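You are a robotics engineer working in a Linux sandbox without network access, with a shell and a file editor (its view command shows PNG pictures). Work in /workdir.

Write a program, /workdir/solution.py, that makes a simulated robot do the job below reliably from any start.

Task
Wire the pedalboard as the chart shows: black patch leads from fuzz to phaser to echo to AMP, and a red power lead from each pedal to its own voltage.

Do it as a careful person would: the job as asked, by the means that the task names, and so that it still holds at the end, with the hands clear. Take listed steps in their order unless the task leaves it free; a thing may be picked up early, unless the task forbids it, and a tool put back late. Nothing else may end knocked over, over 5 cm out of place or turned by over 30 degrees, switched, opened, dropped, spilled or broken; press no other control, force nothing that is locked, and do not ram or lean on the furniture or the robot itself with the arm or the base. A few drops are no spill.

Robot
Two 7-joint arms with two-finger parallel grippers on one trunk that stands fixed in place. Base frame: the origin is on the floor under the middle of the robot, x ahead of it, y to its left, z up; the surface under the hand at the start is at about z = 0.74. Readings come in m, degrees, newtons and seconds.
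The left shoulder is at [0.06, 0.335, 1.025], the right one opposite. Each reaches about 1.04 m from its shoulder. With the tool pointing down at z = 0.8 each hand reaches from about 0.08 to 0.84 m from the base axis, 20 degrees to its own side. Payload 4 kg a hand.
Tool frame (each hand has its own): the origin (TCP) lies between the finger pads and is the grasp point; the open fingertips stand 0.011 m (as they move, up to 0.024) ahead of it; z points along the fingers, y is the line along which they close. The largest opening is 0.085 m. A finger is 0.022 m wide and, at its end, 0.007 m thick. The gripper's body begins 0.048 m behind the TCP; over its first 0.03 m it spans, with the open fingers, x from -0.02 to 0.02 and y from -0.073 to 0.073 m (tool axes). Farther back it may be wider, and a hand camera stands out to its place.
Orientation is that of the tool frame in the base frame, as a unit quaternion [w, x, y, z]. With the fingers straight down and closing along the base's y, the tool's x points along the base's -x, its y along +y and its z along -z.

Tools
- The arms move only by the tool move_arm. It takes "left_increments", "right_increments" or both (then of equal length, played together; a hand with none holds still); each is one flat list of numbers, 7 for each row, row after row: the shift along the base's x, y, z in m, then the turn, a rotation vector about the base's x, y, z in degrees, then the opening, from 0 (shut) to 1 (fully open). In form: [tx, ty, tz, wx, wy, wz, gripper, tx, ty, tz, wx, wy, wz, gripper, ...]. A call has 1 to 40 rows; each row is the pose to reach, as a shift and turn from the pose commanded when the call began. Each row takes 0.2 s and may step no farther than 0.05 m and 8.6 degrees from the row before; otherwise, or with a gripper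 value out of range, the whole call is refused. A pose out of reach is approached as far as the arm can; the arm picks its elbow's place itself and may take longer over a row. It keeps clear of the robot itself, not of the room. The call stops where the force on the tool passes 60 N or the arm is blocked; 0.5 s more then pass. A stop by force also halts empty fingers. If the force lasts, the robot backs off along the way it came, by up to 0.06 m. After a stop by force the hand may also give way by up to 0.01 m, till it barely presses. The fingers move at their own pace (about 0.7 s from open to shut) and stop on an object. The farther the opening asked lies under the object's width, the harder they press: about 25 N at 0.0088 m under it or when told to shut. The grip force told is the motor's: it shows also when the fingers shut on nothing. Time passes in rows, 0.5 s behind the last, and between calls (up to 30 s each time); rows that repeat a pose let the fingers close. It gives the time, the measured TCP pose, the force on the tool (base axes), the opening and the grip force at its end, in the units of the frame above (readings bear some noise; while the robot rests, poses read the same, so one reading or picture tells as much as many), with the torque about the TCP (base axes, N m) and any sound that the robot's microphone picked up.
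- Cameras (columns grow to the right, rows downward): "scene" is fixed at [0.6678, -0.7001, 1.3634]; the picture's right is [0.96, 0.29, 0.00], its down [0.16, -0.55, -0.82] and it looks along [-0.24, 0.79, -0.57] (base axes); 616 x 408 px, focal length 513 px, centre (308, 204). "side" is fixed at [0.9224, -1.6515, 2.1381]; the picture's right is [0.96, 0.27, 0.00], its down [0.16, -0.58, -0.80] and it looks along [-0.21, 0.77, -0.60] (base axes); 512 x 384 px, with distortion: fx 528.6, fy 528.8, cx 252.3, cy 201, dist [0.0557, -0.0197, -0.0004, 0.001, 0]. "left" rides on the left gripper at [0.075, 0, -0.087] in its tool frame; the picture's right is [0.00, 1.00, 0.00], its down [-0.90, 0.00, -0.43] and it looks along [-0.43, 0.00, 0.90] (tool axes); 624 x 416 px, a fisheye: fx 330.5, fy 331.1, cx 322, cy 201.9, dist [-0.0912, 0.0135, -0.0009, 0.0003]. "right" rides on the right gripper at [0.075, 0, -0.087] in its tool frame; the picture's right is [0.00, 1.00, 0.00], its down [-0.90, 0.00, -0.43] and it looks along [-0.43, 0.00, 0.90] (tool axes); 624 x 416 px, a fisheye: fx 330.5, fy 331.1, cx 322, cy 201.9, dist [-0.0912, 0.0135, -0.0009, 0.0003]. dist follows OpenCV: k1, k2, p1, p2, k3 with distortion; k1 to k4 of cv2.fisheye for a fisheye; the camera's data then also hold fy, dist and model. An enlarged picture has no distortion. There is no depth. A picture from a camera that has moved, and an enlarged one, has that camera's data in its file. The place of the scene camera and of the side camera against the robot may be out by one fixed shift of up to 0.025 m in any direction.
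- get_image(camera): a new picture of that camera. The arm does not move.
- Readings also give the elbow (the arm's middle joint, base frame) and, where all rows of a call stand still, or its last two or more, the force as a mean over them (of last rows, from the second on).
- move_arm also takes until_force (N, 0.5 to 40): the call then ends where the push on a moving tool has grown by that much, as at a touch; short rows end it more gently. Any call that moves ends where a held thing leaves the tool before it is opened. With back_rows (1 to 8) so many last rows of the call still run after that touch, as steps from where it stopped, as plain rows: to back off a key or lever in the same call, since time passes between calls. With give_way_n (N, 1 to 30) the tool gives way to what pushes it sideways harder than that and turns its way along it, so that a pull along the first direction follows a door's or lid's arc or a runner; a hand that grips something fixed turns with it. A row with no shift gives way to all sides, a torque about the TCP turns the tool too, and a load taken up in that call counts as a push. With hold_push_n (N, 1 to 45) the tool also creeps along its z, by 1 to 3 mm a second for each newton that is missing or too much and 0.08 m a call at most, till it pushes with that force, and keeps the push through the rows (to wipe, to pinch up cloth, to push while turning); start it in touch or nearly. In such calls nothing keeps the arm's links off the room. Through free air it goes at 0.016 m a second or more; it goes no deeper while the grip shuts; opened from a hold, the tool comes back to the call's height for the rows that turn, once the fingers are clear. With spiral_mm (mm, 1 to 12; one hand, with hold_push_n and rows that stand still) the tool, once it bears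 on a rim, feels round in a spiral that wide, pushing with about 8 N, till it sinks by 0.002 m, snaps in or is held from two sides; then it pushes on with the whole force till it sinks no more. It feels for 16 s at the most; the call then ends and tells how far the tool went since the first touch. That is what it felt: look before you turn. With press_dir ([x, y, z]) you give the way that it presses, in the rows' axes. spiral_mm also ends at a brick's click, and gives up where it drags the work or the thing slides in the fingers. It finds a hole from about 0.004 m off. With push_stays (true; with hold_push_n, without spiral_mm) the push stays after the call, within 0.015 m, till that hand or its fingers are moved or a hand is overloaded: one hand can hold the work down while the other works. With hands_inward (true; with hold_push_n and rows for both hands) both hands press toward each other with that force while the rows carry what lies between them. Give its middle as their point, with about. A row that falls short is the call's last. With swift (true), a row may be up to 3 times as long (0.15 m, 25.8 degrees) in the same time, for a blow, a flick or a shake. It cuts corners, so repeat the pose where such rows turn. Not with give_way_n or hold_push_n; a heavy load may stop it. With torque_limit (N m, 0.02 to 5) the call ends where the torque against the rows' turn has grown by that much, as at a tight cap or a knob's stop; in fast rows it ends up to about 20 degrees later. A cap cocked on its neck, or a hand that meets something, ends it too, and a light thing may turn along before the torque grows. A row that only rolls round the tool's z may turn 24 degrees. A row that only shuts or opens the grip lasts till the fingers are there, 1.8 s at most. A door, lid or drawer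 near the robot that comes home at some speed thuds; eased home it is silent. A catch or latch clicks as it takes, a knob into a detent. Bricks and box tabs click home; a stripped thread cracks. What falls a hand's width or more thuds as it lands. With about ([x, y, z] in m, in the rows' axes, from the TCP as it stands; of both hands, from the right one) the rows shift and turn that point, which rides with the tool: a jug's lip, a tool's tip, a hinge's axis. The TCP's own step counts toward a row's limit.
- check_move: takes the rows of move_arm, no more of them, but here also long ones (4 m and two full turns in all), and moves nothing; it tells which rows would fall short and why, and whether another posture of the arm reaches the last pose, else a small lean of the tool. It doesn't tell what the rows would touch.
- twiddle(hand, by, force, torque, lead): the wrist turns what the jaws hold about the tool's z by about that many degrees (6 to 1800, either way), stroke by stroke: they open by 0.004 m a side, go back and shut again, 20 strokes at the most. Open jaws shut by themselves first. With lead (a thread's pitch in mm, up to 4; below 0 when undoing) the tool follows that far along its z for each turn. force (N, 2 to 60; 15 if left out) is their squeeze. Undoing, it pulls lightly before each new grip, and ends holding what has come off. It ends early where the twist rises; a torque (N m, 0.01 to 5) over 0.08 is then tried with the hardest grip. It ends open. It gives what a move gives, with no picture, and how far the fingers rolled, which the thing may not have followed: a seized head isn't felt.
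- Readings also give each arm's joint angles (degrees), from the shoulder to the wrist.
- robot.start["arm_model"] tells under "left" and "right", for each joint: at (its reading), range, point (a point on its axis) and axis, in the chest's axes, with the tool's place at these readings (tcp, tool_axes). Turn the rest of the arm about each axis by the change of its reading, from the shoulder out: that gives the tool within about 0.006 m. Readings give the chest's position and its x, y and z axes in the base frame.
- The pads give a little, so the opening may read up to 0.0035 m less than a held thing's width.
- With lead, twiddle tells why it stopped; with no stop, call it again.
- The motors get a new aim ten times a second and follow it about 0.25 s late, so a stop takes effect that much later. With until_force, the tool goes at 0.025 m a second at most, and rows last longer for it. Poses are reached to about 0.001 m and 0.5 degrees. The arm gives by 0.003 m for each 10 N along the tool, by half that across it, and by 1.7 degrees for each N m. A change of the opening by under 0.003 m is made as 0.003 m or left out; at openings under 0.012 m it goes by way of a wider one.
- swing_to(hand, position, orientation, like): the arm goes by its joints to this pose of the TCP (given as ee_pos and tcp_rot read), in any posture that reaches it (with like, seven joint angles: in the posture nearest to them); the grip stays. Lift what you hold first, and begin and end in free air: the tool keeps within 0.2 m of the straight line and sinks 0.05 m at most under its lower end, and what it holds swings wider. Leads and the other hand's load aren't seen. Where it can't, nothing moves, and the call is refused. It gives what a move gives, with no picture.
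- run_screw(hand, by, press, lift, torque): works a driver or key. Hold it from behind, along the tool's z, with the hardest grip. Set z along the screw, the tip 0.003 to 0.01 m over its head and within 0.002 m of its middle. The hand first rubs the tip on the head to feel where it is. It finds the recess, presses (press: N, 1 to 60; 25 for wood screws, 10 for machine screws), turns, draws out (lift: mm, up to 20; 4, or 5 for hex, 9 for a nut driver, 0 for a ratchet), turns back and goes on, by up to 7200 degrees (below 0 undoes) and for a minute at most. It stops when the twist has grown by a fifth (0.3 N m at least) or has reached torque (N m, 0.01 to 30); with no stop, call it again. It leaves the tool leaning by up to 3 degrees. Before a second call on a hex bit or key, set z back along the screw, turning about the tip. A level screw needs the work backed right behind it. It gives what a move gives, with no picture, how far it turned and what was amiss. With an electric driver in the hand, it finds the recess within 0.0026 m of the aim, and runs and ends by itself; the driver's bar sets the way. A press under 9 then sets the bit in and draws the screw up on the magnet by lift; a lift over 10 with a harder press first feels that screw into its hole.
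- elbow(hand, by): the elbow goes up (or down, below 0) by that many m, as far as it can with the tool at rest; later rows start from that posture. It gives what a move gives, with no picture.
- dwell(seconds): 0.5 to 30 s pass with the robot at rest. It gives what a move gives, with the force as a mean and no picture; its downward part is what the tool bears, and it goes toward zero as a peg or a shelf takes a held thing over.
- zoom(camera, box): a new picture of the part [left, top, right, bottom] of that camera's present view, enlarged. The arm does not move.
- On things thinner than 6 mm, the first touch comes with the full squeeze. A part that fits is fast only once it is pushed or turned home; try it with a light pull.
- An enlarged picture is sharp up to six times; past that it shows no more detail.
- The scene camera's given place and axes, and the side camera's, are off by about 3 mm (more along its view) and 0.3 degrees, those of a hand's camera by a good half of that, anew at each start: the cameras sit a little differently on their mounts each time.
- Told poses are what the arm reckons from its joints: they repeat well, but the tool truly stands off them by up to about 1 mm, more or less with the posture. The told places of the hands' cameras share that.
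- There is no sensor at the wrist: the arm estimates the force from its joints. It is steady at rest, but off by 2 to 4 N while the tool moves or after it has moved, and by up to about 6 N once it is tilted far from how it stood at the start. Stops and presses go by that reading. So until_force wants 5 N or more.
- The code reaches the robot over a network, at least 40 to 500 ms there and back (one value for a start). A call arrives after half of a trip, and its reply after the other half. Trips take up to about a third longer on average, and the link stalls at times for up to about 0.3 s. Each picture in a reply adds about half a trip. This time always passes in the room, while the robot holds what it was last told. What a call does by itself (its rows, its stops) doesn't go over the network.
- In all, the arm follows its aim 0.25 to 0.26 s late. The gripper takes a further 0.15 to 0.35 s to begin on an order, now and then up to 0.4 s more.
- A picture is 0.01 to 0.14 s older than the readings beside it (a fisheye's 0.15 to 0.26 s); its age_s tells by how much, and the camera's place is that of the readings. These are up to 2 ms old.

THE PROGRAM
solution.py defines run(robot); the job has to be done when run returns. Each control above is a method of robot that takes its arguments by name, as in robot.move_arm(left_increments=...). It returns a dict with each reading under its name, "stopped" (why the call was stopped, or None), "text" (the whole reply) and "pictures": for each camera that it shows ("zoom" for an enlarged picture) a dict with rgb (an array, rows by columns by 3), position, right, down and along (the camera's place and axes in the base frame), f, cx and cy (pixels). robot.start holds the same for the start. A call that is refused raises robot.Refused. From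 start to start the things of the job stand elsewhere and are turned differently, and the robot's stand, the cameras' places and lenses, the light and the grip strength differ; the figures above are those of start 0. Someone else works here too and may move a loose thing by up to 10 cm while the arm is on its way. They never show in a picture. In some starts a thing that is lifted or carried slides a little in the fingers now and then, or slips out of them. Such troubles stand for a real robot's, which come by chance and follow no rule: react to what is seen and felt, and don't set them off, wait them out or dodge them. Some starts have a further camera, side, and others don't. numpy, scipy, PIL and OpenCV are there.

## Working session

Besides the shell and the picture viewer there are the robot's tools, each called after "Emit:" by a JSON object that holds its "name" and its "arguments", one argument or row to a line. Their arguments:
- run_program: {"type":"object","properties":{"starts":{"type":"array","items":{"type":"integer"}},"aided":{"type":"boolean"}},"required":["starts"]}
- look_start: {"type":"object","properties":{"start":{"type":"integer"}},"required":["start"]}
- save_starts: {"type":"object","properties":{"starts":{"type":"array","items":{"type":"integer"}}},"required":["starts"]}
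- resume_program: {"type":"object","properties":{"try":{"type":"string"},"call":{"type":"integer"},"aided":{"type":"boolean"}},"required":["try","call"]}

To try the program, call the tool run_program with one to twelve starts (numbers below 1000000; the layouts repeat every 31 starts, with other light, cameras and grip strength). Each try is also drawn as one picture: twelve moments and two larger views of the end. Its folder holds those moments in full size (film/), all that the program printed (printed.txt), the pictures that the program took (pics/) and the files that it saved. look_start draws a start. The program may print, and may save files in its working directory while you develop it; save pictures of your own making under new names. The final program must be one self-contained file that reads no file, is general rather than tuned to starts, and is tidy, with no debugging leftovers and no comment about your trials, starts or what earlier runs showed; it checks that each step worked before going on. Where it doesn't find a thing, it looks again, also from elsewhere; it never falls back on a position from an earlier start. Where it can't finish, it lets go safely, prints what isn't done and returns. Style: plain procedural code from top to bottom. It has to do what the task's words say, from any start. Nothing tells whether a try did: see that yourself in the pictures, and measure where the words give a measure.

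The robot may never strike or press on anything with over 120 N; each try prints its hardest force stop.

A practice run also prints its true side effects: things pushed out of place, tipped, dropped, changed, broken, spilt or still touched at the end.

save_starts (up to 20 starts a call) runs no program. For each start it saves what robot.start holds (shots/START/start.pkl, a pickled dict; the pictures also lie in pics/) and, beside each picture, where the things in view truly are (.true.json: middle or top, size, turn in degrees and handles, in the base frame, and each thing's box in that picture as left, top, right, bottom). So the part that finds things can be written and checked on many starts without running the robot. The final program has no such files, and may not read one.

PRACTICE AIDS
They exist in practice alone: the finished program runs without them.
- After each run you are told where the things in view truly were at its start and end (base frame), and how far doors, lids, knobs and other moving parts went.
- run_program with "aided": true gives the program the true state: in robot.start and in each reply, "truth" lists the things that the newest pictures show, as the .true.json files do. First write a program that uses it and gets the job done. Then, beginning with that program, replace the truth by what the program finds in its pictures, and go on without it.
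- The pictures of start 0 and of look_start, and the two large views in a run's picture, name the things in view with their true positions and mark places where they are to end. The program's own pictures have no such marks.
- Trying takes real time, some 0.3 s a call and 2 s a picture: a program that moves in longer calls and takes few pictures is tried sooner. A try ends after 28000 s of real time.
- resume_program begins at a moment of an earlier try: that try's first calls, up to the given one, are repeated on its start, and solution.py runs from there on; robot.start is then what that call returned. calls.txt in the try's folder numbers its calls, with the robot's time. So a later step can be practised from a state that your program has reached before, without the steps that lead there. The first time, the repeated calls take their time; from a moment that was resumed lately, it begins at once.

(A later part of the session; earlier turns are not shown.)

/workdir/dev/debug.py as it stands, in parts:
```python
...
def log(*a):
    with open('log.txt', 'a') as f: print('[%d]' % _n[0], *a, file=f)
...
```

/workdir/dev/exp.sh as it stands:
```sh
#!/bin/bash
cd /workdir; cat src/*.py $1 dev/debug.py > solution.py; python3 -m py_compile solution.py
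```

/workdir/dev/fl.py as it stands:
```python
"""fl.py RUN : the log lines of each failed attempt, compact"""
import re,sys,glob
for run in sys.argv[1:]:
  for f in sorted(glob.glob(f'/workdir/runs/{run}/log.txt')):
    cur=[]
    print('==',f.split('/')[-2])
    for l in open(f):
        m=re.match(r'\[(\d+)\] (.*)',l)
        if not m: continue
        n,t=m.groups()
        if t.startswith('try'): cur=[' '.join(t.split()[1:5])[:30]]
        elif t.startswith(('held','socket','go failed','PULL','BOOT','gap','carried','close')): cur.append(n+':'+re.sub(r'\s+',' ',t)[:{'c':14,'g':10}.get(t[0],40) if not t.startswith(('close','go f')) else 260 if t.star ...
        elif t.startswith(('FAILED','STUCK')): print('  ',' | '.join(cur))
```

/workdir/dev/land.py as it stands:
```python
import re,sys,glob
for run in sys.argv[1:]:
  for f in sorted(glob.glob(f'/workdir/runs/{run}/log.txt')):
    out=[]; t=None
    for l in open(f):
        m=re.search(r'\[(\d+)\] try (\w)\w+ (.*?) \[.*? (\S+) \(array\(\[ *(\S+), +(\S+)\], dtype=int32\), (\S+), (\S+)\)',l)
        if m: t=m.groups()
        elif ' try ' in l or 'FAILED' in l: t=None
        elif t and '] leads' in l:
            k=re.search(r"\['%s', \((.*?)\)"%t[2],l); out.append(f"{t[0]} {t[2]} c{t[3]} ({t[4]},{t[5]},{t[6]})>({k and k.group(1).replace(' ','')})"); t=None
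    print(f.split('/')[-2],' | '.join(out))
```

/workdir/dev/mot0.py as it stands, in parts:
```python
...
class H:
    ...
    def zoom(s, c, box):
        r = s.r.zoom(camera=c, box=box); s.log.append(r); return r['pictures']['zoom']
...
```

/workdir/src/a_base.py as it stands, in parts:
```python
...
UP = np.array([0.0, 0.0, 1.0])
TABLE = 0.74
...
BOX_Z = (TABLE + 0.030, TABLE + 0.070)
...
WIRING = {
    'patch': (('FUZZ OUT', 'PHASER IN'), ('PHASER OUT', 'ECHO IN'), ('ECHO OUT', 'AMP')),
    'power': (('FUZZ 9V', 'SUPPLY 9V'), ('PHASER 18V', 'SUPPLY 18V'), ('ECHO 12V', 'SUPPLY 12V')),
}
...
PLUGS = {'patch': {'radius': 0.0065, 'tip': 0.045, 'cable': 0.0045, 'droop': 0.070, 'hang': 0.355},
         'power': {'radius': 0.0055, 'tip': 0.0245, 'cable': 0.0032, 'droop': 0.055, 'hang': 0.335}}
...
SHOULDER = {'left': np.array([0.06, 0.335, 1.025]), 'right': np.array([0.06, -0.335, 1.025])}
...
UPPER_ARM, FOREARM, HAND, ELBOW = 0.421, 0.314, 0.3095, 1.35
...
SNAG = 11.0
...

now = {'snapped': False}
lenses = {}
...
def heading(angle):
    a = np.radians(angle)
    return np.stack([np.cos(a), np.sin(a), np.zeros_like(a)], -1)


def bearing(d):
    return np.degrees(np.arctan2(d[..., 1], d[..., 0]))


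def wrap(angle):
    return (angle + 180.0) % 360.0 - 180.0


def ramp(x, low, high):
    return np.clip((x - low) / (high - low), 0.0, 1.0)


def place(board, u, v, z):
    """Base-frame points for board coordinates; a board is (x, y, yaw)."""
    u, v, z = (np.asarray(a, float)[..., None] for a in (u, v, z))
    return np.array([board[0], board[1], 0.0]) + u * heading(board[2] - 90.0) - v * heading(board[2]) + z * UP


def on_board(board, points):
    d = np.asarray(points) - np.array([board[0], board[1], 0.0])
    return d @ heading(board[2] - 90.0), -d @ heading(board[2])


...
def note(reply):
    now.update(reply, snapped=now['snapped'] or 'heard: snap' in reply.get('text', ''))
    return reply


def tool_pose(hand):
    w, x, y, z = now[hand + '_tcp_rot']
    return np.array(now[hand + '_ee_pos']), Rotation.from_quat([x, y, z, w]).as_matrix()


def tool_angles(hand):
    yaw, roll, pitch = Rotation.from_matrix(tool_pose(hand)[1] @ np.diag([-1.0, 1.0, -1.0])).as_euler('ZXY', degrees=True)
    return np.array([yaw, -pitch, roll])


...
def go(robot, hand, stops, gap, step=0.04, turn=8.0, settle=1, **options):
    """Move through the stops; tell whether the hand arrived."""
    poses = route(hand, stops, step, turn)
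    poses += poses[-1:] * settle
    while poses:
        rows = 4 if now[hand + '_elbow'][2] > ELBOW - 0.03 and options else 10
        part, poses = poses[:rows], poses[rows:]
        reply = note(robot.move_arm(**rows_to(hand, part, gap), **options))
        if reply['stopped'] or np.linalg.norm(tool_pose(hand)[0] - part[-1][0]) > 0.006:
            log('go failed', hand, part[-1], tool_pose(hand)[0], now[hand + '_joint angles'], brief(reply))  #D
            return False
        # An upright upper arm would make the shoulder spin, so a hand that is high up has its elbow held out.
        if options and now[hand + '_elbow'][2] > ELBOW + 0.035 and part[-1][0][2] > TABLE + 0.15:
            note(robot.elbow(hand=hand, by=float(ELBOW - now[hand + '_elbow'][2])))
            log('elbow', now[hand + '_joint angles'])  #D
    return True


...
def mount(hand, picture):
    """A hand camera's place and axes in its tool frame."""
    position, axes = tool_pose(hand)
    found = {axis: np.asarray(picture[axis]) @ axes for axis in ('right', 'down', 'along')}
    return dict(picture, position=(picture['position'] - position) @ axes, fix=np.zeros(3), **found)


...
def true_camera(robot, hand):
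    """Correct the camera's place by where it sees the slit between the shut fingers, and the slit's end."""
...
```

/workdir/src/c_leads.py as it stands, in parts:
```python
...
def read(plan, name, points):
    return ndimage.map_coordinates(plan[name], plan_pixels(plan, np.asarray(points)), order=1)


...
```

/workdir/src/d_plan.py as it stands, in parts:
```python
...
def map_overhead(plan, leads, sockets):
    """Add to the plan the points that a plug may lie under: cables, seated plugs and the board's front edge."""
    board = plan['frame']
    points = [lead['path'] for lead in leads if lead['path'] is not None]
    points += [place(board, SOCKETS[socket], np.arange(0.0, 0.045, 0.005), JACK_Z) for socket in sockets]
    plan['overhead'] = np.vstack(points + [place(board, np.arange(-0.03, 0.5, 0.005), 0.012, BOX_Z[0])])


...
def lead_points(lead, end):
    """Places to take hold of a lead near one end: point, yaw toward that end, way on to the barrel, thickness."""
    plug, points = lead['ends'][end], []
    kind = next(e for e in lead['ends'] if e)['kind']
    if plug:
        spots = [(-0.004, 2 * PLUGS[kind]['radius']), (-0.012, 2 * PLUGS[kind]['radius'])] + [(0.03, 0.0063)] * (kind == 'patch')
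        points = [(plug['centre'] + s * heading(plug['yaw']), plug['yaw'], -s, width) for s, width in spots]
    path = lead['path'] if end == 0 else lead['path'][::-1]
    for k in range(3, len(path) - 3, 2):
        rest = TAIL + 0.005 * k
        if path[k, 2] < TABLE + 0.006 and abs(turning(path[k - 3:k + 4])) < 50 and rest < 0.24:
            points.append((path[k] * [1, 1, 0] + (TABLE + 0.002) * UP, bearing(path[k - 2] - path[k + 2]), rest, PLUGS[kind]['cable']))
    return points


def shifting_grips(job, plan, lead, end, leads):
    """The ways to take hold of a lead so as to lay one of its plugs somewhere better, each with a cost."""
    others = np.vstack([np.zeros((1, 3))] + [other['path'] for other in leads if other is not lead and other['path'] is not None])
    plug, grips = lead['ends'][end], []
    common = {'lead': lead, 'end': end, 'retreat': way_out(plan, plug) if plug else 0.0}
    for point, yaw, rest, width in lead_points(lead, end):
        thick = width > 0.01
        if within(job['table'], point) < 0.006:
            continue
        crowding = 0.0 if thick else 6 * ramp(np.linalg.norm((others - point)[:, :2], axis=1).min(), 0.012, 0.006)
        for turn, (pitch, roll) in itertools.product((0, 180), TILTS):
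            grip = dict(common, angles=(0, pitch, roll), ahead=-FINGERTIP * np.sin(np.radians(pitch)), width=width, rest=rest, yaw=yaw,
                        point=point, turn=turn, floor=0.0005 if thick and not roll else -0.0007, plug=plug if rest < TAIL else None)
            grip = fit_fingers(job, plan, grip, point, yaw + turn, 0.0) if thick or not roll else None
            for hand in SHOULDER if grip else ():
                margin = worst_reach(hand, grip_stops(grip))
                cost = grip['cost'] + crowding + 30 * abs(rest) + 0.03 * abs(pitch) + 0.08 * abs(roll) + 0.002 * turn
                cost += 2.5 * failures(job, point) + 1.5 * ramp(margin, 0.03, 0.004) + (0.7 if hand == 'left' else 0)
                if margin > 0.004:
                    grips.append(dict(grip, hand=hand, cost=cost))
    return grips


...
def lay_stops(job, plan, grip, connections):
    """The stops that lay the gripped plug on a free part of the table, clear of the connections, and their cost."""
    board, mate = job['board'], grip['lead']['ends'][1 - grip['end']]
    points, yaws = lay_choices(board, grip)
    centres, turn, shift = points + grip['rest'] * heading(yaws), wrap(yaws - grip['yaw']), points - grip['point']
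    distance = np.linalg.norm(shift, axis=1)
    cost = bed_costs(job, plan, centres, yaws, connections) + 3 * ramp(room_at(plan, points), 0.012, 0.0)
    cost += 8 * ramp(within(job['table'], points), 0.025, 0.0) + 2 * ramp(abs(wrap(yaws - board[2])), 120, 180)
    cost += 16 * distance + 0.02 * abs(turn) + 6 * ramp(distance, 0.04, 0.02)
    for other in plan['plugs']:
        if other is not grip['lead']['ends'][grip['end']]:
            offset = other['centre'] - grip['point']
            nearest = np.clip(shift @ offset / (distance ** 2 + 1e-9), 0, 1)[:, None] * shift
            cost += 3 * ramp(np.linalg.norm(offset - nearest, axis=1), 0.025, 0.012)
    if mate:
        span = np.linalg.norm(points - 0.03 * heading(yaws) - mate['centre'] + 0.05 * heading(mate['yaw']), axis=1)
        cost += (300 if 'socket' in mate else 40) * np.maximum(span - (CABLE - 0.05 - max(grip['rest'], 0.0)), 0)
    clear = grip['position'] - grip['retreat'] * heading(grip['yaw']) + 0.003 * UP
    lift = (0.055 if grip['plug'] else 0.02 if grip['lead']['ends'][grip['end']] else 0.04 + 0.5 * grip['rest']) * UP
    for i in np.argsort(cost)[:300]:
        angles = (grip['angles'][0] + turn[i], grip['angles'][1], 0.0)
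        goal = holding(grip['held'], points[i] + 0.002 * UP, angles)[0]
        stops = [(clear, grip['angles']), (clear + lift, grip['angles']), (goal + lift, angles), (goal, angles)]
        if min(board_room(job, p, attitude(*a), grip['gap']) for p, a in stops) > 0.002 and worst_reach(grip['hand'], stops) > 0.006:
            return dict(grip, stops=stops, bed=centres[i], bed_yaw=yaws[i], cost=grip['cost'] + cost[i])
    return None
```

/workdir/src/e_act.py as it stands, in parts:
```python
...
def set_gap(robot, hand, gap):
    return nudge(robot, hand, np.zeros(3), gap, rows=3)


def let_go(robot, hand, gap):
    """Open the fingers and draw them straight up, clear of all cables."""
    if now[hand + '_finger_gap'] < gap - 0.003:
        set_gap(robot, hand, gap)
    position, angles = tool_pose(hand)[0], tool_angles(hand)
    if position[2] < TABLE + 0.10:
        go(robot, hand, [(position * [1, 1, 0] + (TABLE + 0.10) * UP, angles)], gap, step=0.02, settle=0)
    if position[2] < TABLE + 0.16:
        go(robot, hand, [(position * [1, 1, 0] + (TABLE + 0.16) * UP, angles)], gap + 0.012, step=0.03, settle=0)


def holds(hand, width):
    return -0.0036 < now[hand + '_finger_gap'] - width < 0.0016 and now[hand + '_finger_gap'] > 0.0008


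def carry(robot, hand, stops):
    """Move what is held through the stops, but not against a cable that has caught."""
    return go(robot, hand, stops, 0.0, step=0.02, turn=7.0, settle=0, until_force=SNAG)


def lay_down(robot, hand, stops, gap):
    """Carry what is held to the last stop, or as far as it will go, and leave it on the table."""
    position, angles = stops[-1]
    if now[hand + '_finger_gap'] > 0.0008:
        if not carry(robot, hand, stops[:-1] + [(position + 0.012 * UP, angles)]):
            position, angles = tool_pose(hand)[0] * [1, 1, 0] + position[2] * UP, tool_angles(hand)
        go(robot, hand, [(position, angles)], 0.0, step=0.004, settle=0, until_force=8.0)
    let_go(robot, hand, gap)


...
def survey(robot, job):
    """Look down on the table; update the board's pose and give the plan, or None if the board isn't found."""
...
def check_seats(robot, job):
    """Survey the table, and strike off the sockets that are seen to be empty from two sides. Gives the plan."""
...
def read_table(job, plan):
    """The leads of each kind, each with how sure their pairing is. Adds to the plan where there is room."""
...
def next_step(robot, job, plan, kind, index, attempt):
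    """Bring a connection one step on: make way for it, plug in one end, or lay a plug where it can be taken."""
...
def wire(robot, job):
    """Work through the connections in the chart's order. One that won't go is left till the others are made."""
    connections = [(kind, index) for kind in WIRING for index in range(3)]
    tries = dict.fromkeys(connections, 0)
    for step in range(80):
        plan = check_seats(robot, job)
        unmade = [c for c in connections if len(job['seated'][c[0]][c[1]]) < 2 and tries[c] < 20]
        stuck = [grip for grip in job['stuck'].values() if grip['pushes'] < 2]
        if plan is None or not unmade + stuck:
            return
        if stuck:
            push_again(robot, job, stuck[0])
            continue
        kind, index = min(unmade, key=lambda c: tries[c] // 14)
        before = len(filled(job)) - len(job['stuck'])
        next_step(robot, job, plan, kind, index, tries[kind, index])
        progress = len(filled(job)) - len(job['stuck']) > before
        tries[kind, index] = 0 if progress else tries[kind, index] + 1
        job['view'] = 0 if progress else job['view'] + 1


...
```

```bash
cd /workdir/dev; python3 lg.py '031*'; python3 land.py '031*'; python3 fl.py '031*'; python3 hs7.py '031*'
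```

```text
031_start35  | 12:FUZZOUT@202,65 | 58:PHASERIN@203,109 | 95:ECHOIN@173,147 | 144:PHASEROUT@245,137 | 185:way@337,61/4>192,133 | 206:AMP@143,220 | 256:ECHOOUT@448,154 | 291:FUZZ9V@200,137 | 329:SUPPLY9V@246,84 r17 | 358:PHASER18V@416,210 | 395:SUPPLY18V@248,155 | 426:shift@266,78/90>346,172(c13) go!433 go!437 go!438 SUSPECT[441] SUSPECT[444] | 444:N | 447:shift@336,91/80>199,157(c18) go!456 go!462 search[467] SUSPECT[470] SUSPECT[475] | 475:shift@497,39/40>455,37(c19) go!479 high | 486:shift@480,53/50>468,24(c22) go!489 | 496:shift@482,71/70>479,19(c22) empty | 509:shift@468,86/90>481,17(c22) go!513 high | 520:shift@476,54/50>468,23(c24) go!523 | 530:shift@474,70/70>477,17(c24) go!534 high | 541:shift@494,39/40>455,37(c24) go!546 high | 553:shift@467,70/70>469,21(c25) go!559 | 566:shift@457,91/100>452,27(c25) go!572 go!573 | 579:shift@457,72/90>482,18(c22) go!586 | 593:shift@467,56/60>470,24(c25) go!596 | 603:shift@454,88/100>452,26(c27) go!609 | 616:shift@477,58/60>476,29(c29) go!620 | 628:shift@467,56/60>470,24(c30) go!631 | 638:NNNNNNNNNNNNN | 703:L shift@53,73/40>300,83(c37) go!717 

031_start38  | 12:FUZZOUT@191,77 | 55:PHASERIN@255,99 | 88:way@380,82/4>300,85 | 105:ECHOIN@126,252 | 152:PHASEROUT@245,104 | 185:shift@47,164/40>61,208 | 200:AMP@73,209 | 245:ECHOOUT@463,227 | 281:SUPPLY9V@302,88 | 314:FUZZ9V@89,188 high FAILED[322] | 326:shift@125,182/40>205,219 | 342:FUZZ9V@216,231 | 369:PHASER18V@197,167 | 401:SUPPLY18V@254,170 | 424:SUPPLY12V@333,178 | 453:ECHO12V@427,200 

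031_start41  | 12:PHASERIN@162,66 PULL[57] | 90:FUZZOUT@-8,181 | 125:way@359,36/12>489,120 | 145:ECHOIN@184,96 | 195:shift@278,64/-30>189,96 | 216:PHASEROUT@227,92 | 260:AMP@199,178 | 312:ECHOOUT@530,167 | 348:FUZZ9V@300,132 | 384:SUPPLY9V@236,121 | 415:L PHASER18V@311,185 chk! | 415:L PHASER18V@311,185 chk! | 415:L PHASER18V@311,185 chk! | 415:L PHASER18V@320,223 chk! | 415:L PHASER18V@320,223 chk! | 415:L PHASER18V@320,223 chk! | 415:shift@315,184/4>180,172 | 449:L SUPPLY18V@180,171 chk! | 449:L PHASER18V@180,171 chk! | 449:L SUPPLY18V@180,171 chk! | 449:L SUPPLY18V@180,171 chk! | 449:L PHASER18V@180,171 chk! | 449:L PHASER18V@180,171 chk! | 449:PHASER18V@180,171 | 515:SUPPLY18V@-47,147 | 548:ECHO12V@485,124 | 591:shift@496,124/50>524,156 high | 602:SUPPLY12V@530,95 

031_start45  | 12:FUZZOUT@181,89 | 54:PHASERIN@195,98 | 88:ECHOIN@159,178 | 130:PHASEROUT@191,95 | 165:way@340,73/4>180,121 go!175 | 182:AMP@165,246 | 227:ECHOOUT@437,188 | 264:FUZZ9V@187,124 | 299:SUPPLY9V@229,155 | 325:PHASER18V@263,143 | 356:SUPPLY18V@337,174 | 382:SUPPLY12V@381,219 | 413:ECHO12V@399,198 

031_start35 12 FUZZ OUT c-2.4 (230,99,-90)>(203,109,-72,0.84) | 95 ECHO IN c1.5 (230,129,90)>(245,137,73,0.81) | 206 AMP c3.6 (440,149,-90)>(448,154,-68,0.88) | 291 FUZZ 9V c-2.2 (150,179,-90)>(246,84,-52,0.82) | 358 PHASER 18V c5.7 (220,159,-90)>(248,155,-84,0.98)
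031_start38 12 FUZZ OUT c-2.6 (270,99,-75)>(255,99,-60,0.94) | 105 ECHO IN c2.4 (240,99,60)>(245,104,54,0.66) | 200 AMP c2.9 (480,229,-105)>(463,227,-102,0.94) | 281 SUPPLY 9V c-1.9 (89,209,90)>(89,188,99,0.79) | 369 PHASER 18V c-1.0 (249,170,-90)>(254,170,-60,0.98) | 424 SUPPLY 12V c1.4 (430,199,-90)>(427,200,-86,1.0)
031_start41 12 PHASER IN c0.9 (0,189,90)>(-8,181,80,0.84) | 145 ECHO IN c3.5 (230,79,90)>(306,73,72,0.78) | 260 AMP c8.1 (530,169,-90)>(530,167,-86,0.58) | 348 FUZZ 9V c4.2 (170,179,-90)>(236,121,-67,0.99) | 424 PHASER 18V c15.6 (0,100,45)>(None) | 464 PHASER 18V c8.9 (10,179,90)>(-47,147,79,0.93) | 548 ECHO 12V c13.9 (530,100,-45)>(529,94,-54,0.85)
031_start45 12 FUZZ OUT c-1.6 (220,90,-90)>(195,98,-71,0.87) | 88 ECHO IN c1.6 (199,100,75)>(191,95,43,0.71) | 182 AMP c4.0 (470,179,-120)>(437,188,-115,0.97) | 264 FUZZ 9V c-1.1 (160,189,-90)>(229,155,-76,0.8) | 325 PHASER 18V c0.5 (310,189,-90)>(337,174,-79,0.92) | 382 SUPPLY 12V c2.6 (420,199,-90)>(399,198,-108,0.93)
== 031_start35
== 031_start38
   right FUZZ 9V [ | 318:close look [-0.5 -3.1 0. ] -2.0 0.99 0.79
== 031_start41
== 031_start45
patch 26 [[-2.11, -1.27, 0.26, 1.14, 1.56], [-2.58, -0.93, 0.01, 1.58, 3.42], [0.74, 0.79, 0.82, 0.87, 0.88]]
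41:43 s-0 d-2 0.85 / s1 z2 d-6 | 41:60 s-2 d-4 0.74 / s-1 z3 d-9 | 41:232 s-4 d8 0.74 / s-2 z1 d7 | 41:234 s-5 d8 0.79 / s-3 z1 d6
power 15 [[-2.02, -0.99, -0.06, 0.42, 1.48], [-1.14, 0.12, 1.84, 2.21, 4.08], [0.7, 0.73, 0.77, 0.82, 0.86]]
35:312 s-1 d6 0.58 | 35:314 s0 d6 0.57 | 35:343 s-2 d-2 0.81 | 38:300 s0 d0 0.86 | 38:354 s0 d0 0.82 | 41:530 s-1 d4 0.82 / s1 z-0 d-1 | 41:574 s0 d4 0.81 | 41:618 s-2 d4 0.77 | 45:281 s-2 d16 0.46 | 45:283 s-3 d16 0.47 | 45:310 s1 d0 0.79
```

```bash
cd /workdir/dev; grep -n "survey" ../runs/031_start35/log.txt | cut -c1-80 | awk 'NR%2==0' | head -30; awk -F'[][]' '$2>=424 && $2<=476' ../runs/031_start35/log.txt | cut -c1-330; python3 sv.py raw 031_start35 395 426 441 475
```

```text
32:[58] survey [ 0.4865 -0.0846 -1.0903] 0.61 132.0
84:[144] survey [ 0.4865 -0.0846 -1.0087] 0.61 293.8
118:[206] survey [ 0.4868 -0.0843 -0.9689] 0.39 396.0
172:[291] survey [ 0.4872 -0.0837 -1.101 ] 0.59 562.9
209:[358] survey [ 0.4868 -0.0849 -1.0215] 0.6 689.5
243:[426] survey [ 0.487  -0.0844 -1.0609] 0.6 823.4
255:[444] survey [ 0.4858 -0.0857 -1.0291] 0.62 854.4
267:[464] survey [ 0.6142 -0.1633  9.3368] 0.0 895.5
272:[475] survey [ 0.3217 -0.1047 -2.9382] 0.38 908.7
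286:[496] survey [ 0.3047 -0.1039 -1.3204] 0.51 952.9
299:[520] survey [ 0.3041 -0.1056 -1.2889] 0.61 1004.3
312:[541] survey [ 0.3043 -0.1044 -1.4414] 0.35 1048.7
326:[566] survey [ 0.3063 -0.1025 -1.5964] 0.48 1096.5
342:[593] survey [ 0.3049 -0.1047 -1.439 ] 0.6 1148.3
355:[616] survey [ 0.3056 -0.1037 -1.435 ] 0.37 1195.4
367:[638] survey [ 0.3041 -0.1045 -1.3554] 0.53 1239.1
375:[648] survey [ 0.3029 -0.1063 -1.1649] 0.6 1264.0
383:[658] survey [ 0.3047 -0.1045 -1.3164] 0.37 1289.9
391:[668] survey [ 0.3055 -0.1042 -1.4716] 0.52 1314.3
399:[678] survey [ 0.3048 -0.1058 -1.2973] 0.59 1338.3
407:[688] survey [ 0.3049 -0.1041 -1.3447] 0.36 1363.0
415:[698] survey [ 0.3057 -0.1042 -1.4382] 0.52 1387.5
[426] survey [ 0.487  -0.0844 -1.0609] 0.6 823.4
[426] leads [(8.7, ['FUZZ 9V', 'SUPPLY 9V']), (5.6, ['PHASER 18V', 'SUPPLY 18V']), (-13.7, [(292, 166, -172, 0.84), (279, 164, 178, 0.82)])] 50.0
[426] SHIFT right [266  78] [19.  0.  0.] 0.09 to [346 172] 83 12.8
[431] down [ 0.5 -0.   1.3] [0.4, 1.3, 2.4] None
[432] gap 0.0024 34.3 [1.3, 1.4, 2.9]
[433]    ! ["stopped in row 10 (right hand): the force on the tool changed by as much as was asked; the commanded pose now lies on the row's line, as far along as the tool got"]
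[433] go failed right (array([ 0.3597, -0.4187,  0.7859]), array([-28.8949,   0.    ,   0.    ])) [ 0.3693 -0.4141  0.7862] [-48.1, 39.0, -45.5, 129.2, -124.7, -33.1, -68.1] ["stopped in row 10 (right hand): the force on the tool changed by as much as was asked; the commanded pose now lies on the row's line, as far along as the 
[437] go failed right (array([ 0.3748, -0.4106,  0.84  ]), array([-28.013 ,   0.9454,   0.4721])) [ 0.3714 -0.4128  0.8347] [-55.3, 33.9, -54.9, 126.3, -136.1, -40.3, -57.8] []
[438]    ! ['heard: pop']
[438] go failed right (array([ 0.3748, -0.4106,  0.9   ]), array([-28.013 ,   0.9454,   0.4721])) [ 0.3693 -0.4129  0.9021] [-64.1, 27.0, -65.7, 120.7, -147.7, -51.6, -48.9] ['heard: pop']
[441] survey [ 0.4868 -0.0837 -1.2615] 0.42 852.4
[441] SUSPECT ['SUPPLY 18V']
[444] survey [ 0.4858 -0.0857 -1.0291] 0.62 854.4
[444] SUSPECT ['SUPPLY 18V']
[444] leads [(30.0, ['FUZZ 9V', 'SUPPLY 9V']), (20.0, ['PHASER 18V', (356, 24, -34, 0.89)]), (13.4, [(295, 187, 147, 0.61), (285, 179, 144, 0.66)])] 3.3
[444] NOTHING TO DO
[447] survey [ 0.4875 -0.0833 -1.3298] 0.43 860.9
[447] leads [(3.5, ['FUZZ 9V', 'SUPPLY 9V']), (3.9, ['PHASER 18V', (372, 23, -36, 0.68)]), (1.7, [(286, 180, 143, 0.72), (296, 188, 147, 0.7)])] 13.1
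[447] SHIFT right [336  91] [-24.   0.   0.] 0.08 to [199 157] -52 18.1
[453] down [ 0.4 -0.3  1.1] [0.5, 1.0, 1.9] None
[454] gap 0.0031 5.2 [0.5, 0.6, 1.7]
[456]    ! ["stopped in row 4 (right hand): the force on the tool changed by as much as was asked; the commanded pose now lies on the row's line, as far along as the tool got"]
[456] go failed right (array([ 0.3327, -0.337 ,  0.7859]), array([-34.6772,   0.    ,   0.    ])) [ 0.3503 -0.3631  0.787 ] [-37.8, 36.1, -43.1, 133.8, -124.5, -29.8, -82.0] ["stopped in row 4 (right hand): the force on the tool changed by as much as was asked; the commanded pose now lies on the row's line, as far along as the t
[462] go failed right (array([ 0.3954, -0.4113,  1.0795]), array([ -1.3298, -11.8499,   0.    ])) [ 0.39   -0.4141  1.084 ] [-58.5, 31.1, -78.6, 84.3, -153.0, -101.2, -20.0] []
[464] survey [ 0.6142 -0.1633  9.3368] 0.0 895.5
[467] search [ 0.326 -0.114  0.   ] 3.5872037
[470] survey [ 0.3228 -0.1027 -2.9985] 0.29 900.4
[470] SUSPECT ['ECHO OUT']
[472] POSTURE right [-17.0, 23.0, -57.2, 68.6, -160.8, -98.1, -35.2]
[475] survey [ 0.3217 -0.1047 -2.9382] 0.38 908.7
[475] SUSPECT ['ECHO OUT']
[475] leads [(30.0, ['FUZZ OUT', 'PHASER IN']), (9.7, ['ECHO IN', 'PHASER OUT']), (11.4, ['AMP', (497, 3, -3, 0.64)])] 7.7
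[475] SHIFT right [497  39] [-5.  0.  0.] 0.04 to [455  37] -51 19.3
```

View /tmp/a.png

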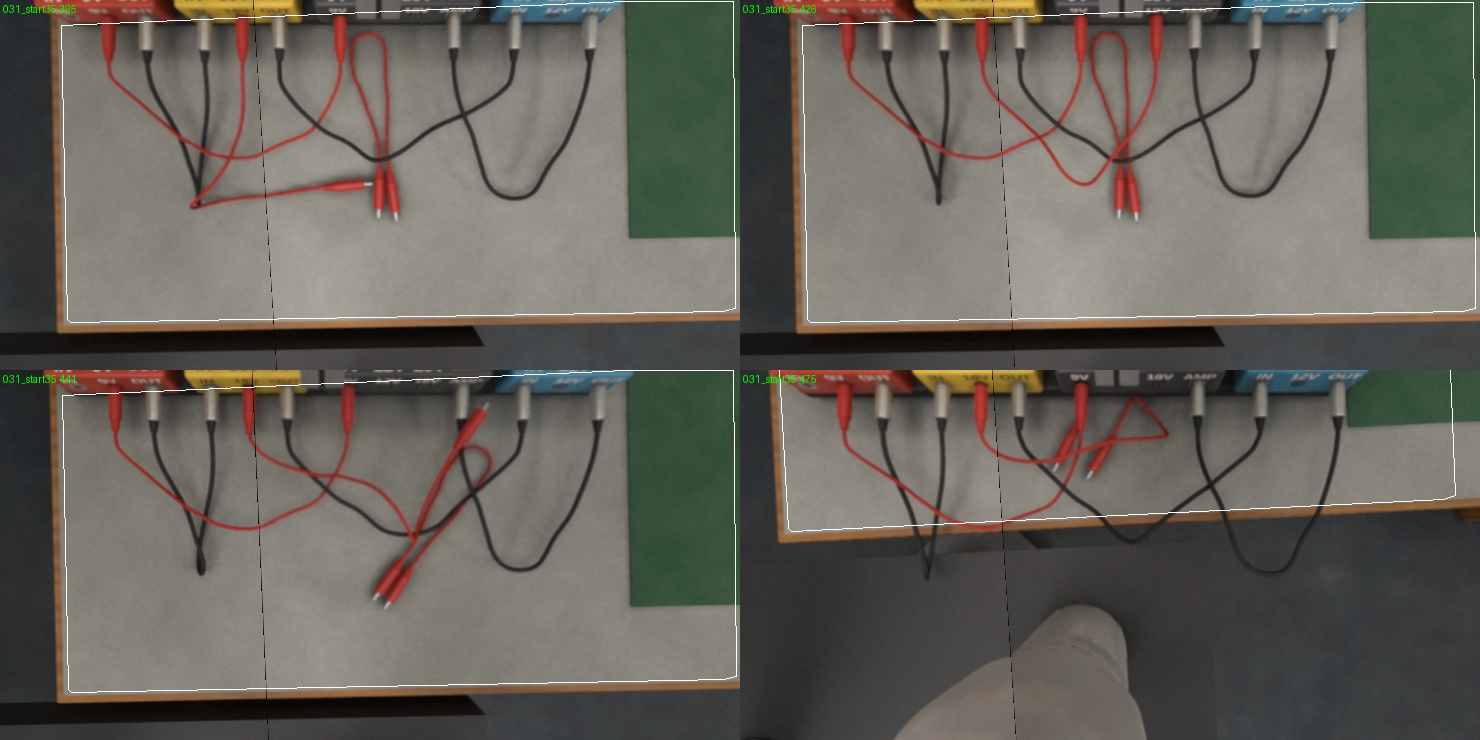

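View /workdir/runs/031_start35/film.png

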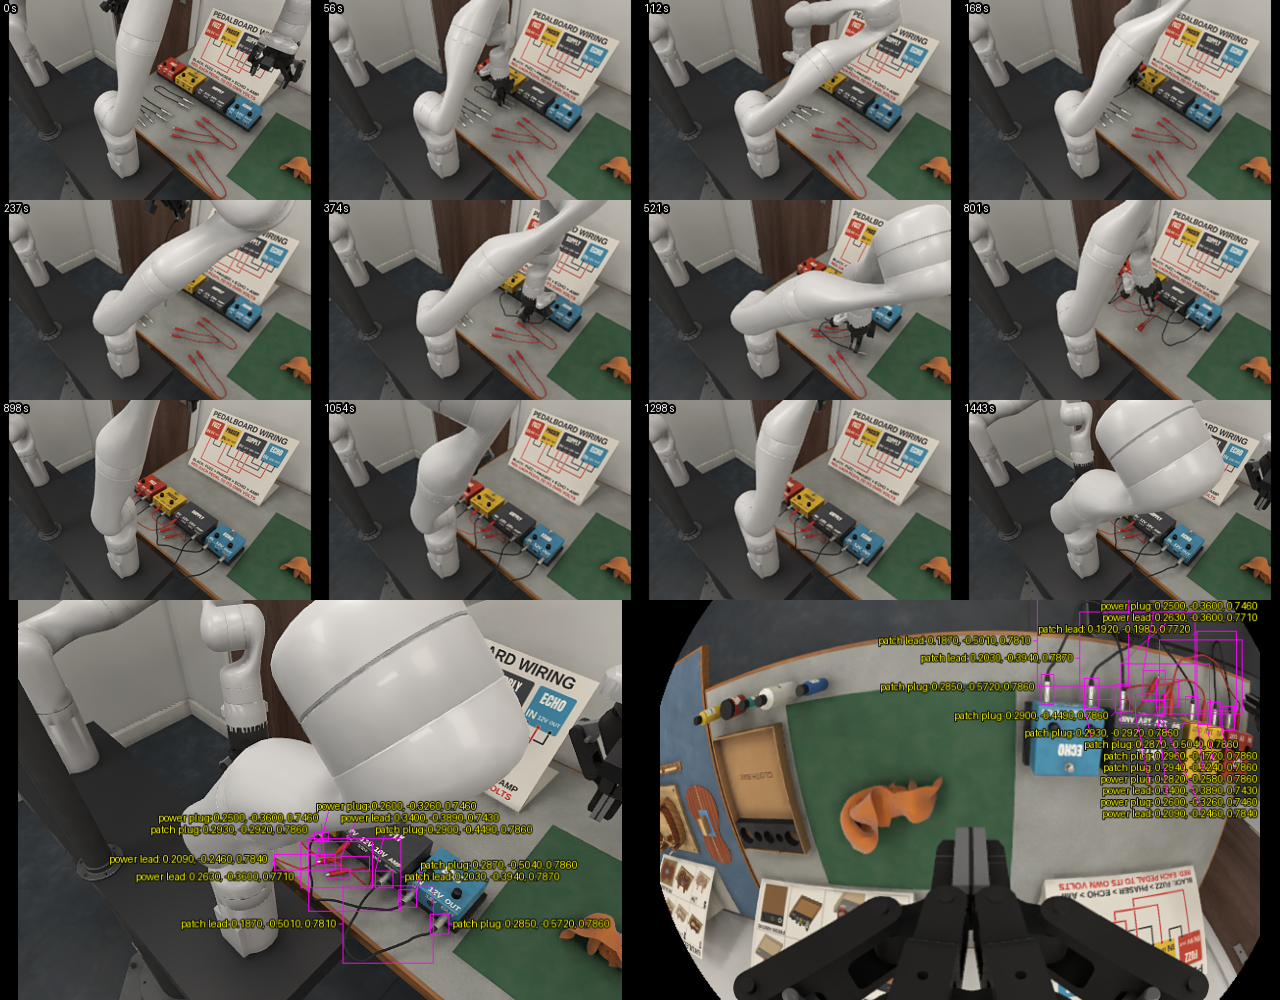

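```bash
cd /workdir; cp -r src /tmp/src_031; python3 - <<'E'
p='src/a_base.py'; s=open(p).read()
s=s.replace("""        rows = 4 if now[hand + '_elbow'][2] > ELBOW - 0.03 and options else 10
""","""        rows = 4 if laden and now[hand + '_elbow'][2] > ELBOW - 0.03 else 10
""")
s=s.replace("""    poses += poses[-1:] * settle
    while""","""    poses += poses[-1:] * settle
    laden = gap == 0.0 and bool(options)
    while""")
s=s.replace("if options and now[hand + '_elbow'][2] > ELBOW + 0.035","if laden and now[hand + '_elbow'][2] > ELBOW + 0.035")
s=s.replace("now = {'snapped': False}","now = {'snapped': False, 'tangled': False}")
open(p,'w').write(s)

p='src/d_plan.py'; s=open(p).read()
s=s.replace("""    plan['overhead'] = np.vstack(points + [place(board, np.arange(-0.03, 0.5, 0.005), 0.012, BOX_Z[0])])
""","""    edge = [place(board, np.arange(-0.03, 0.5, 0.005), 0.012, BOX_Z[0])]
    loops = [lead['path'] for lead in leads if all(end and 'socket' in end for end in lead['ends'])]
    plan.update(overhead=np.vstack(points + edge), loops=spatial.cKDTree(np.vstack(loops + edge)[:, :2]))
""")
s=s.replace('''"""Add to the plan the points that a plug may lie under: cables, seated plugs and the board's front edge."""''',
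'''"""Add to the plan what a plug may lie under (cables, seated plugs, the board's edge) and the finished loops."""''')
s=s.replace("""        spots = [(-0.004, 2 * PLUGS[kind]['radius']), (-0.012, 2 * PLUGS[kind]['radius'])] + [(0.03, 0.0063)] * (kind == 'patch')
""","""        spots = [(-0.004, 2 * PLUGS[kind]['radius']), (-0.012, 2 * PLUGS[kind]['radius']), (0.029, 0.0063)]
""")
s=s.replace("""    if mate:
        span =""","""    if not grip['plug']:
        way = grip['point'] + np.linspace(0.0, 1.0, 30)[:, None, None] * shift
        cost += 100 * (plan['loops'].query(way[..., :2])[0].min(0) < 0.008)
    if mate:
        span =""")
s=s.replace("""    for i in np.argsort(cost)[:300]:
        angles""","""    for i in np.argsort(cost)[:min(300, np.sum(cost < 100))]:
        angles""")
open(p,'w').write(s)

p='src/e_act.py'; s=open(p).read()
i=s.index('def let_go'); j=s.index('def holds')
s=s[:i]+'''def let_go(robot, hand, gap):
    """Open the fingers and draw them straight up. If a cable holds them, slacken it and twist out of it."""
    if now[hand + '_finger_gap'] < gap - 0.003:
        set_gap(robot, hand, gap)
    position, angles = tool_pose(hand)[0], tool_angles(hand)
    for twist in (30.0, -60.0, 90.0, -120.0):
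        idle = np.array(now[hand + '_force'])
        if go(robot, hand, [(position * [1, 1, 0] + max(position[2], TABLE + 0.2) * UP, angles)], gap, step=0.02, settle=0, until_force=9.0):
            return
        if not now['stopped']:
            return
        log('TANGLE', now[hand + '_force'], idle, tool_pose(hand)[0])  #D
        position = tool_pose(hand)[0] + 0.03 * heading(bearing(now[hand + '_force'] - idle))
        position[2], gap, angles = max(position[2] - 0.05, BOX_Z[1] + 0.04), gap + 0.015, angles + [twist, 0, 0]
        go(robot, hand, [(position, angles)], gap, step=0.02, until_force=SNAG)
    now['tangled'] = True


'''+s[j:]
s=s.replace('''    """Carry what is held to the last stop, or as far as it will go, and leave it on the table."""
    position, angles = stops[-1]
    if now[hand + '_finger_gap'] > 0.0008:
        if not carry(robot, hand, stops[:-1] + [(position + 0.012 * UP, angles)]):
            position, angles = tool_pose(hand)[0] * [1, 1, 0] + position[2] * UP, tool_angles(hand)
''','''    """Carry what is held to the last stop and leave it on the table; short of it, if a cable bars the way."""
    (position, angles), start = stops[-1], tool_pose(hand)[0]
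    if now[hand + '_finger_gap'] > 0.0008:
        if not carry(robot, hand, stops[:-1] + [(position + 0.012 * UP, angles)]):
            here, angles = tool_pose(hand)[0], tool_angles(hand)
            if np.linalg.norm((position - here)[:2]) > 0.008:
                back = (start - here) * [1, 1, 0]
                carry(robot, hand, [(here + back * 0.06 / max(np.linalg.norm(back), 0.06), angles)])
            position = tool_pose(hand)[0] * [1, 1, 0] + position[2] * UP
''')
s=s.replace("""        plan = check_seats(robot, job)
        unmade""","""        plan = None if now['tangled'] else check_seats(robot, job)
        unmade""")
open(p,'w').write(s)
E
grep -n "def note" -A3 src/a_base.py; cd dev; python3 dry.py 031_start35 426 031_start38 326:1 026_start21 301 030_start45 679 030_start34 315 575 2>&1 | cut -c1-200
```

```text
105:def note(reply):
106-    now.update(reply, snapped=now['snapped'] or 'heard: snap' in reply.get('text', ''))
107-    return reply
108-
031_start35 426 power 2
   SHIFT right [278 193] [358. -15.   0.] -0.029 to [183 178] -121 8.5
   4.7 s
031_start38 326 power 0
   SHIFT right [ 60 191] [145.   0.   0.] -0.029 to [140 223] 78 2.9
   5.5 s
026_start21 301 power 1
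   SHIFT right [357 122] [-60.   0.   0.] -0.029 to [324 174] -105 1.8
   4.7 s
030_start45 679 power 2
   SHIFT right [293 147] [138.   0.   0.] 0.1 to [268 186] 56 7.1
   4.4 s
030_start34 315 power 0
   SHIFT right [265  85] [-68.   0.   0.] -0.029 to [215 159] -86 2.7
   5.9 s
030_start34 575 power 2
   SHIFT right [199 163] [91.  0.  0.] -0.029 to [428 216] 92 4.5
   4.6 s
```

View /tmp/a.png

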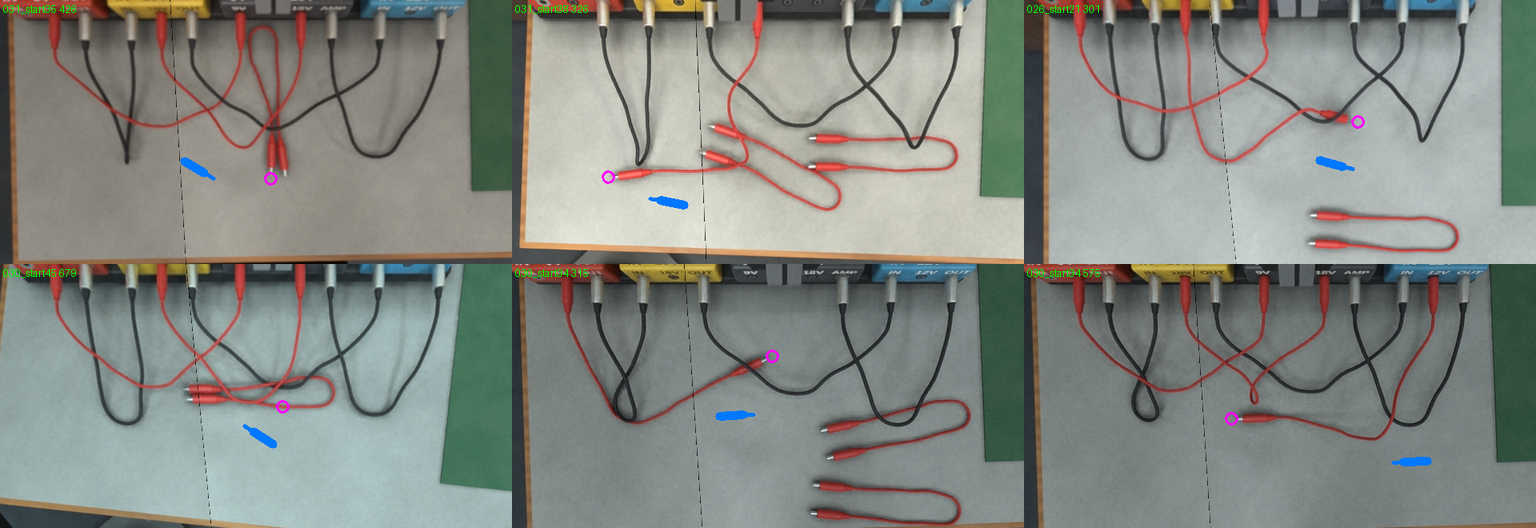

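```bash
cd /workdir; python3 - <<'E'
p='src/d_plan.py'; s=open(p).read()
s=s.replace("""        crowding = 0.0 if thick else 6 * ramp(np.linalg.norm((others - point)[:, :2], axis=1).min(), 0.012, 0.006)
""","""        risk = 0.0 if thick else 6 * ramp(np.linalg.norm((others - point)[:, :2], axis=1).min(), 0.012, 0.006)
        risk += 6 * (rest < 0 and plug['kind'] == 'power')
""").replace("grip['cost'] + crowding +","grip['cost'] + risk +")
s=s.replace("""    if not grip['plug']:
        way = grip['point'] + np.linspace(0.0, 1.0, 30)[:, None, None] * shift
        cost += 100 * (plan['loops'].query(way[..., :2])[0].min(0) < 0.008)
""","""    way = grip['point'] + np.linspace(0.0, 1.0, 24)[:, None, None] * shift
    cost += (2 if grip['plug'] else 100) * (plan['loops'].query(way[..., :2], distance_upper_bound=0.008)[0].min(0) < 0.008)
""")
open(p,'w').write(s)
E
cat > dev/e9.py <<'E'

def run(robot):
    note(robot.start); hand='right'
    for h in SHOULDER: lenses[h] = mount(h, note(robot.get_image(camera=h))['pictures'][h])
    job = {'board': np.array(BOARD), 'table': None, 'working': 'right', 'view': 0, 'failed': [], 'stuck': {}, 'mates': {},
           'seated': {'patch': [list(s) for s in WIRING['patch']], 'power': [[], [], []]}, 'earlier': {kind: [] for kind in WIRING}}
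    true_camera(robot,hand)
    global carry
    _carry=carry
    def carry(robot,hand,stops):
        for s in stops:
            ok=_carry(robot,hand,[s])
            if len(stops)>5: robot.zoom(camera='scene',box=[110,0,518,408]); _kept.append(dict(call=-1))
            if not ok: return False
        return True
    plan=survey(robot,job); next_step(robot,job,plan,'power',0,0); plan=survey(robot,job); found=read_table(job,plan)
    log('] leads',[(round(l['cost'], 1), [e and (e.get('socket') or (*np.int32(np.array(on_board(job['board'], e['centre'])) * 1000).tolist(), int(wrap(e['yaw'] - job['board'][2])))) for e in l['ends']]) for l in found['power'][0]])
E
grep "^\[264\] survey" runs/031_start45/log.txt; sed -n 262,266p runs/031_start45/calls.txt | cut -c1-100; cat dev/sh.py
```

```text
[264] survey [ 0.4202  0.2864 51.2028] 0.7 571.3
262 571.3 s move_arm
263 571.5 s zoom
264 571.7 s zoom
265 579.2 s check_move
266 582.0 s move_arm
"""sh.py RUN : montage of the experiment's extra zooms (scene etc.)"""
from sv import *
run=sys.argv[1]; fs=sorted(glob.glob(f'/workdir/runs/{run}/pics/*zoom.png'),key=lambda f:int(f.split('/')[-1].split('_')[0]))
K=marks(run)['kept']; ims=[np.array(Image.open(f).convert('RGB').resize((370,370),Image.LANCZOS)) for f,k in zip(fs,K) if k['call']==-1]
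mont(ims,4,labels=[str(i) for i in range(len(ims))])
```

```bash
cd /workdir; sed -i 's/BOARD/[0.4202,0.2864,51.2]/' dev/e9.py; dev/exp.sh dev/e9.py
```

```text
(no output)
```

Emit:
{"name": "resume_program", "arguments": {
  "try": "031_start45",
  "call": 264,
  "aided": true
}}

```text
start 45: the program ran to its end; ended at 667 s after 58 calls; force stops 0; side effects: none; picture: runs/032_start45/film.png
truly, at the start (base frame, m): patch lead middle [0.337, 0.071, 0.743]; patch plug middle [0.401, -0.018, 0.746], turned -135.0 degrees; patch plug middle [0.425, 0.007, 0.746], turned -135.0 degrees; patch lead middle [0.362, 0.116, 0.743]; patch plug middle [0.44, 0.04, 0.746], turned -125.0 degrees; patch plug middle [0.46, 0.069, 0.746], turned -125.0 degrees; patch lead middle [0.444, 0.18, 0.743]; patch plug middle [0.513, 0.095, 0.746], turned -132.0 degrees; patch plug middle [0.536, 0.121, 0.746], turned -132.0 degrees; power lead middle [0.64, -0.206, 0.743]; power plug middle [0.565, -0.158, 0.745], turned 66.0 degrees; power plug middle [0.579, -0.126, 0.745], turned -114.0 degrees; power lead middle [0.595, -0.07, 0.743]; power plug middle [0.51, -0.019, 0.745], turned 49.0 degrees; power plug middle [0.533, 0.007, 0.745], turned 49.0 degrees; power lead middle [0.68, -0.071, 0.743]
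truly, at the end (base frame, m): patch lead middle [0.677, -0.054, 0.778]; patch plug middle [0.686, 0.065, 0.786], turned -36.0 degrees; patch plug middle [0.782, -0.012, 0.786], turned -39.0 degrees; patch lead middle [0.59, 0.031, 0.772]; patch plug middle [0.729, 0.031, 0.786], turned -24.0 degrees; patch plug middle [0.564, 0.163, 0.786], turned -32.0 degrees; patch lead middle [0.429, 0.142, 0.771]; patch plug middle [0.47, 0.239, 0.786], turned -34.0 degrees; patch plug middle [0.511, 0.207, 0.786], turned -39.0 degrees; power lead middle [0.64, -0.206, 0.743]; power plug middle [0.565, -0.158, 0.745], turned 66.0 degrees; power plug middle [0.579, -0.126, 0.745], turned -114.0 degrees; power lead middle [0.584, -0.078, 0.743]; power plug middle [0.504, -0.019, 0.746], turned 38.0 degrees; power plug middle [0.534, 0.008, 0.746], turned 43.0 degrees; power lead middle [0.372, 0.129, 0.764]
{'SEATED': 1} cpu 12
```

```bash
cd /workdir/dev; R=$(ls ../runs | tail -1); echo $R; grep -E "try|leads|TANGLE" ../runs/$R/log.txt | cut -c1-250; python3 sh.py $R
```

```text
032_start45
[6] leads [(-6.9, [(258, 183, 77, 0.86), (264, 142, 81, 0.74)]), (19.6, [(187, 123, 99, 0.58), None]), (-13.4, [(382, 218, 104, 0.92), (391, 252, 106, 0.89)])] 50.0
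[6] try right FUZZ 9V [187 123] (8, 0) 0 gap 0.022 retreat 0.0 -0.5 (array([169, 189], dtype=int32), -90, 0.0)
[58] ] leads [(-0.9, ['FUZZ 9V', (178, 189, -82)]), (-16.2, [(381, 219, 104), (391, 252, 106)]), (-15.4, [(257, 182, 77), (264, 143, 82)])]
```

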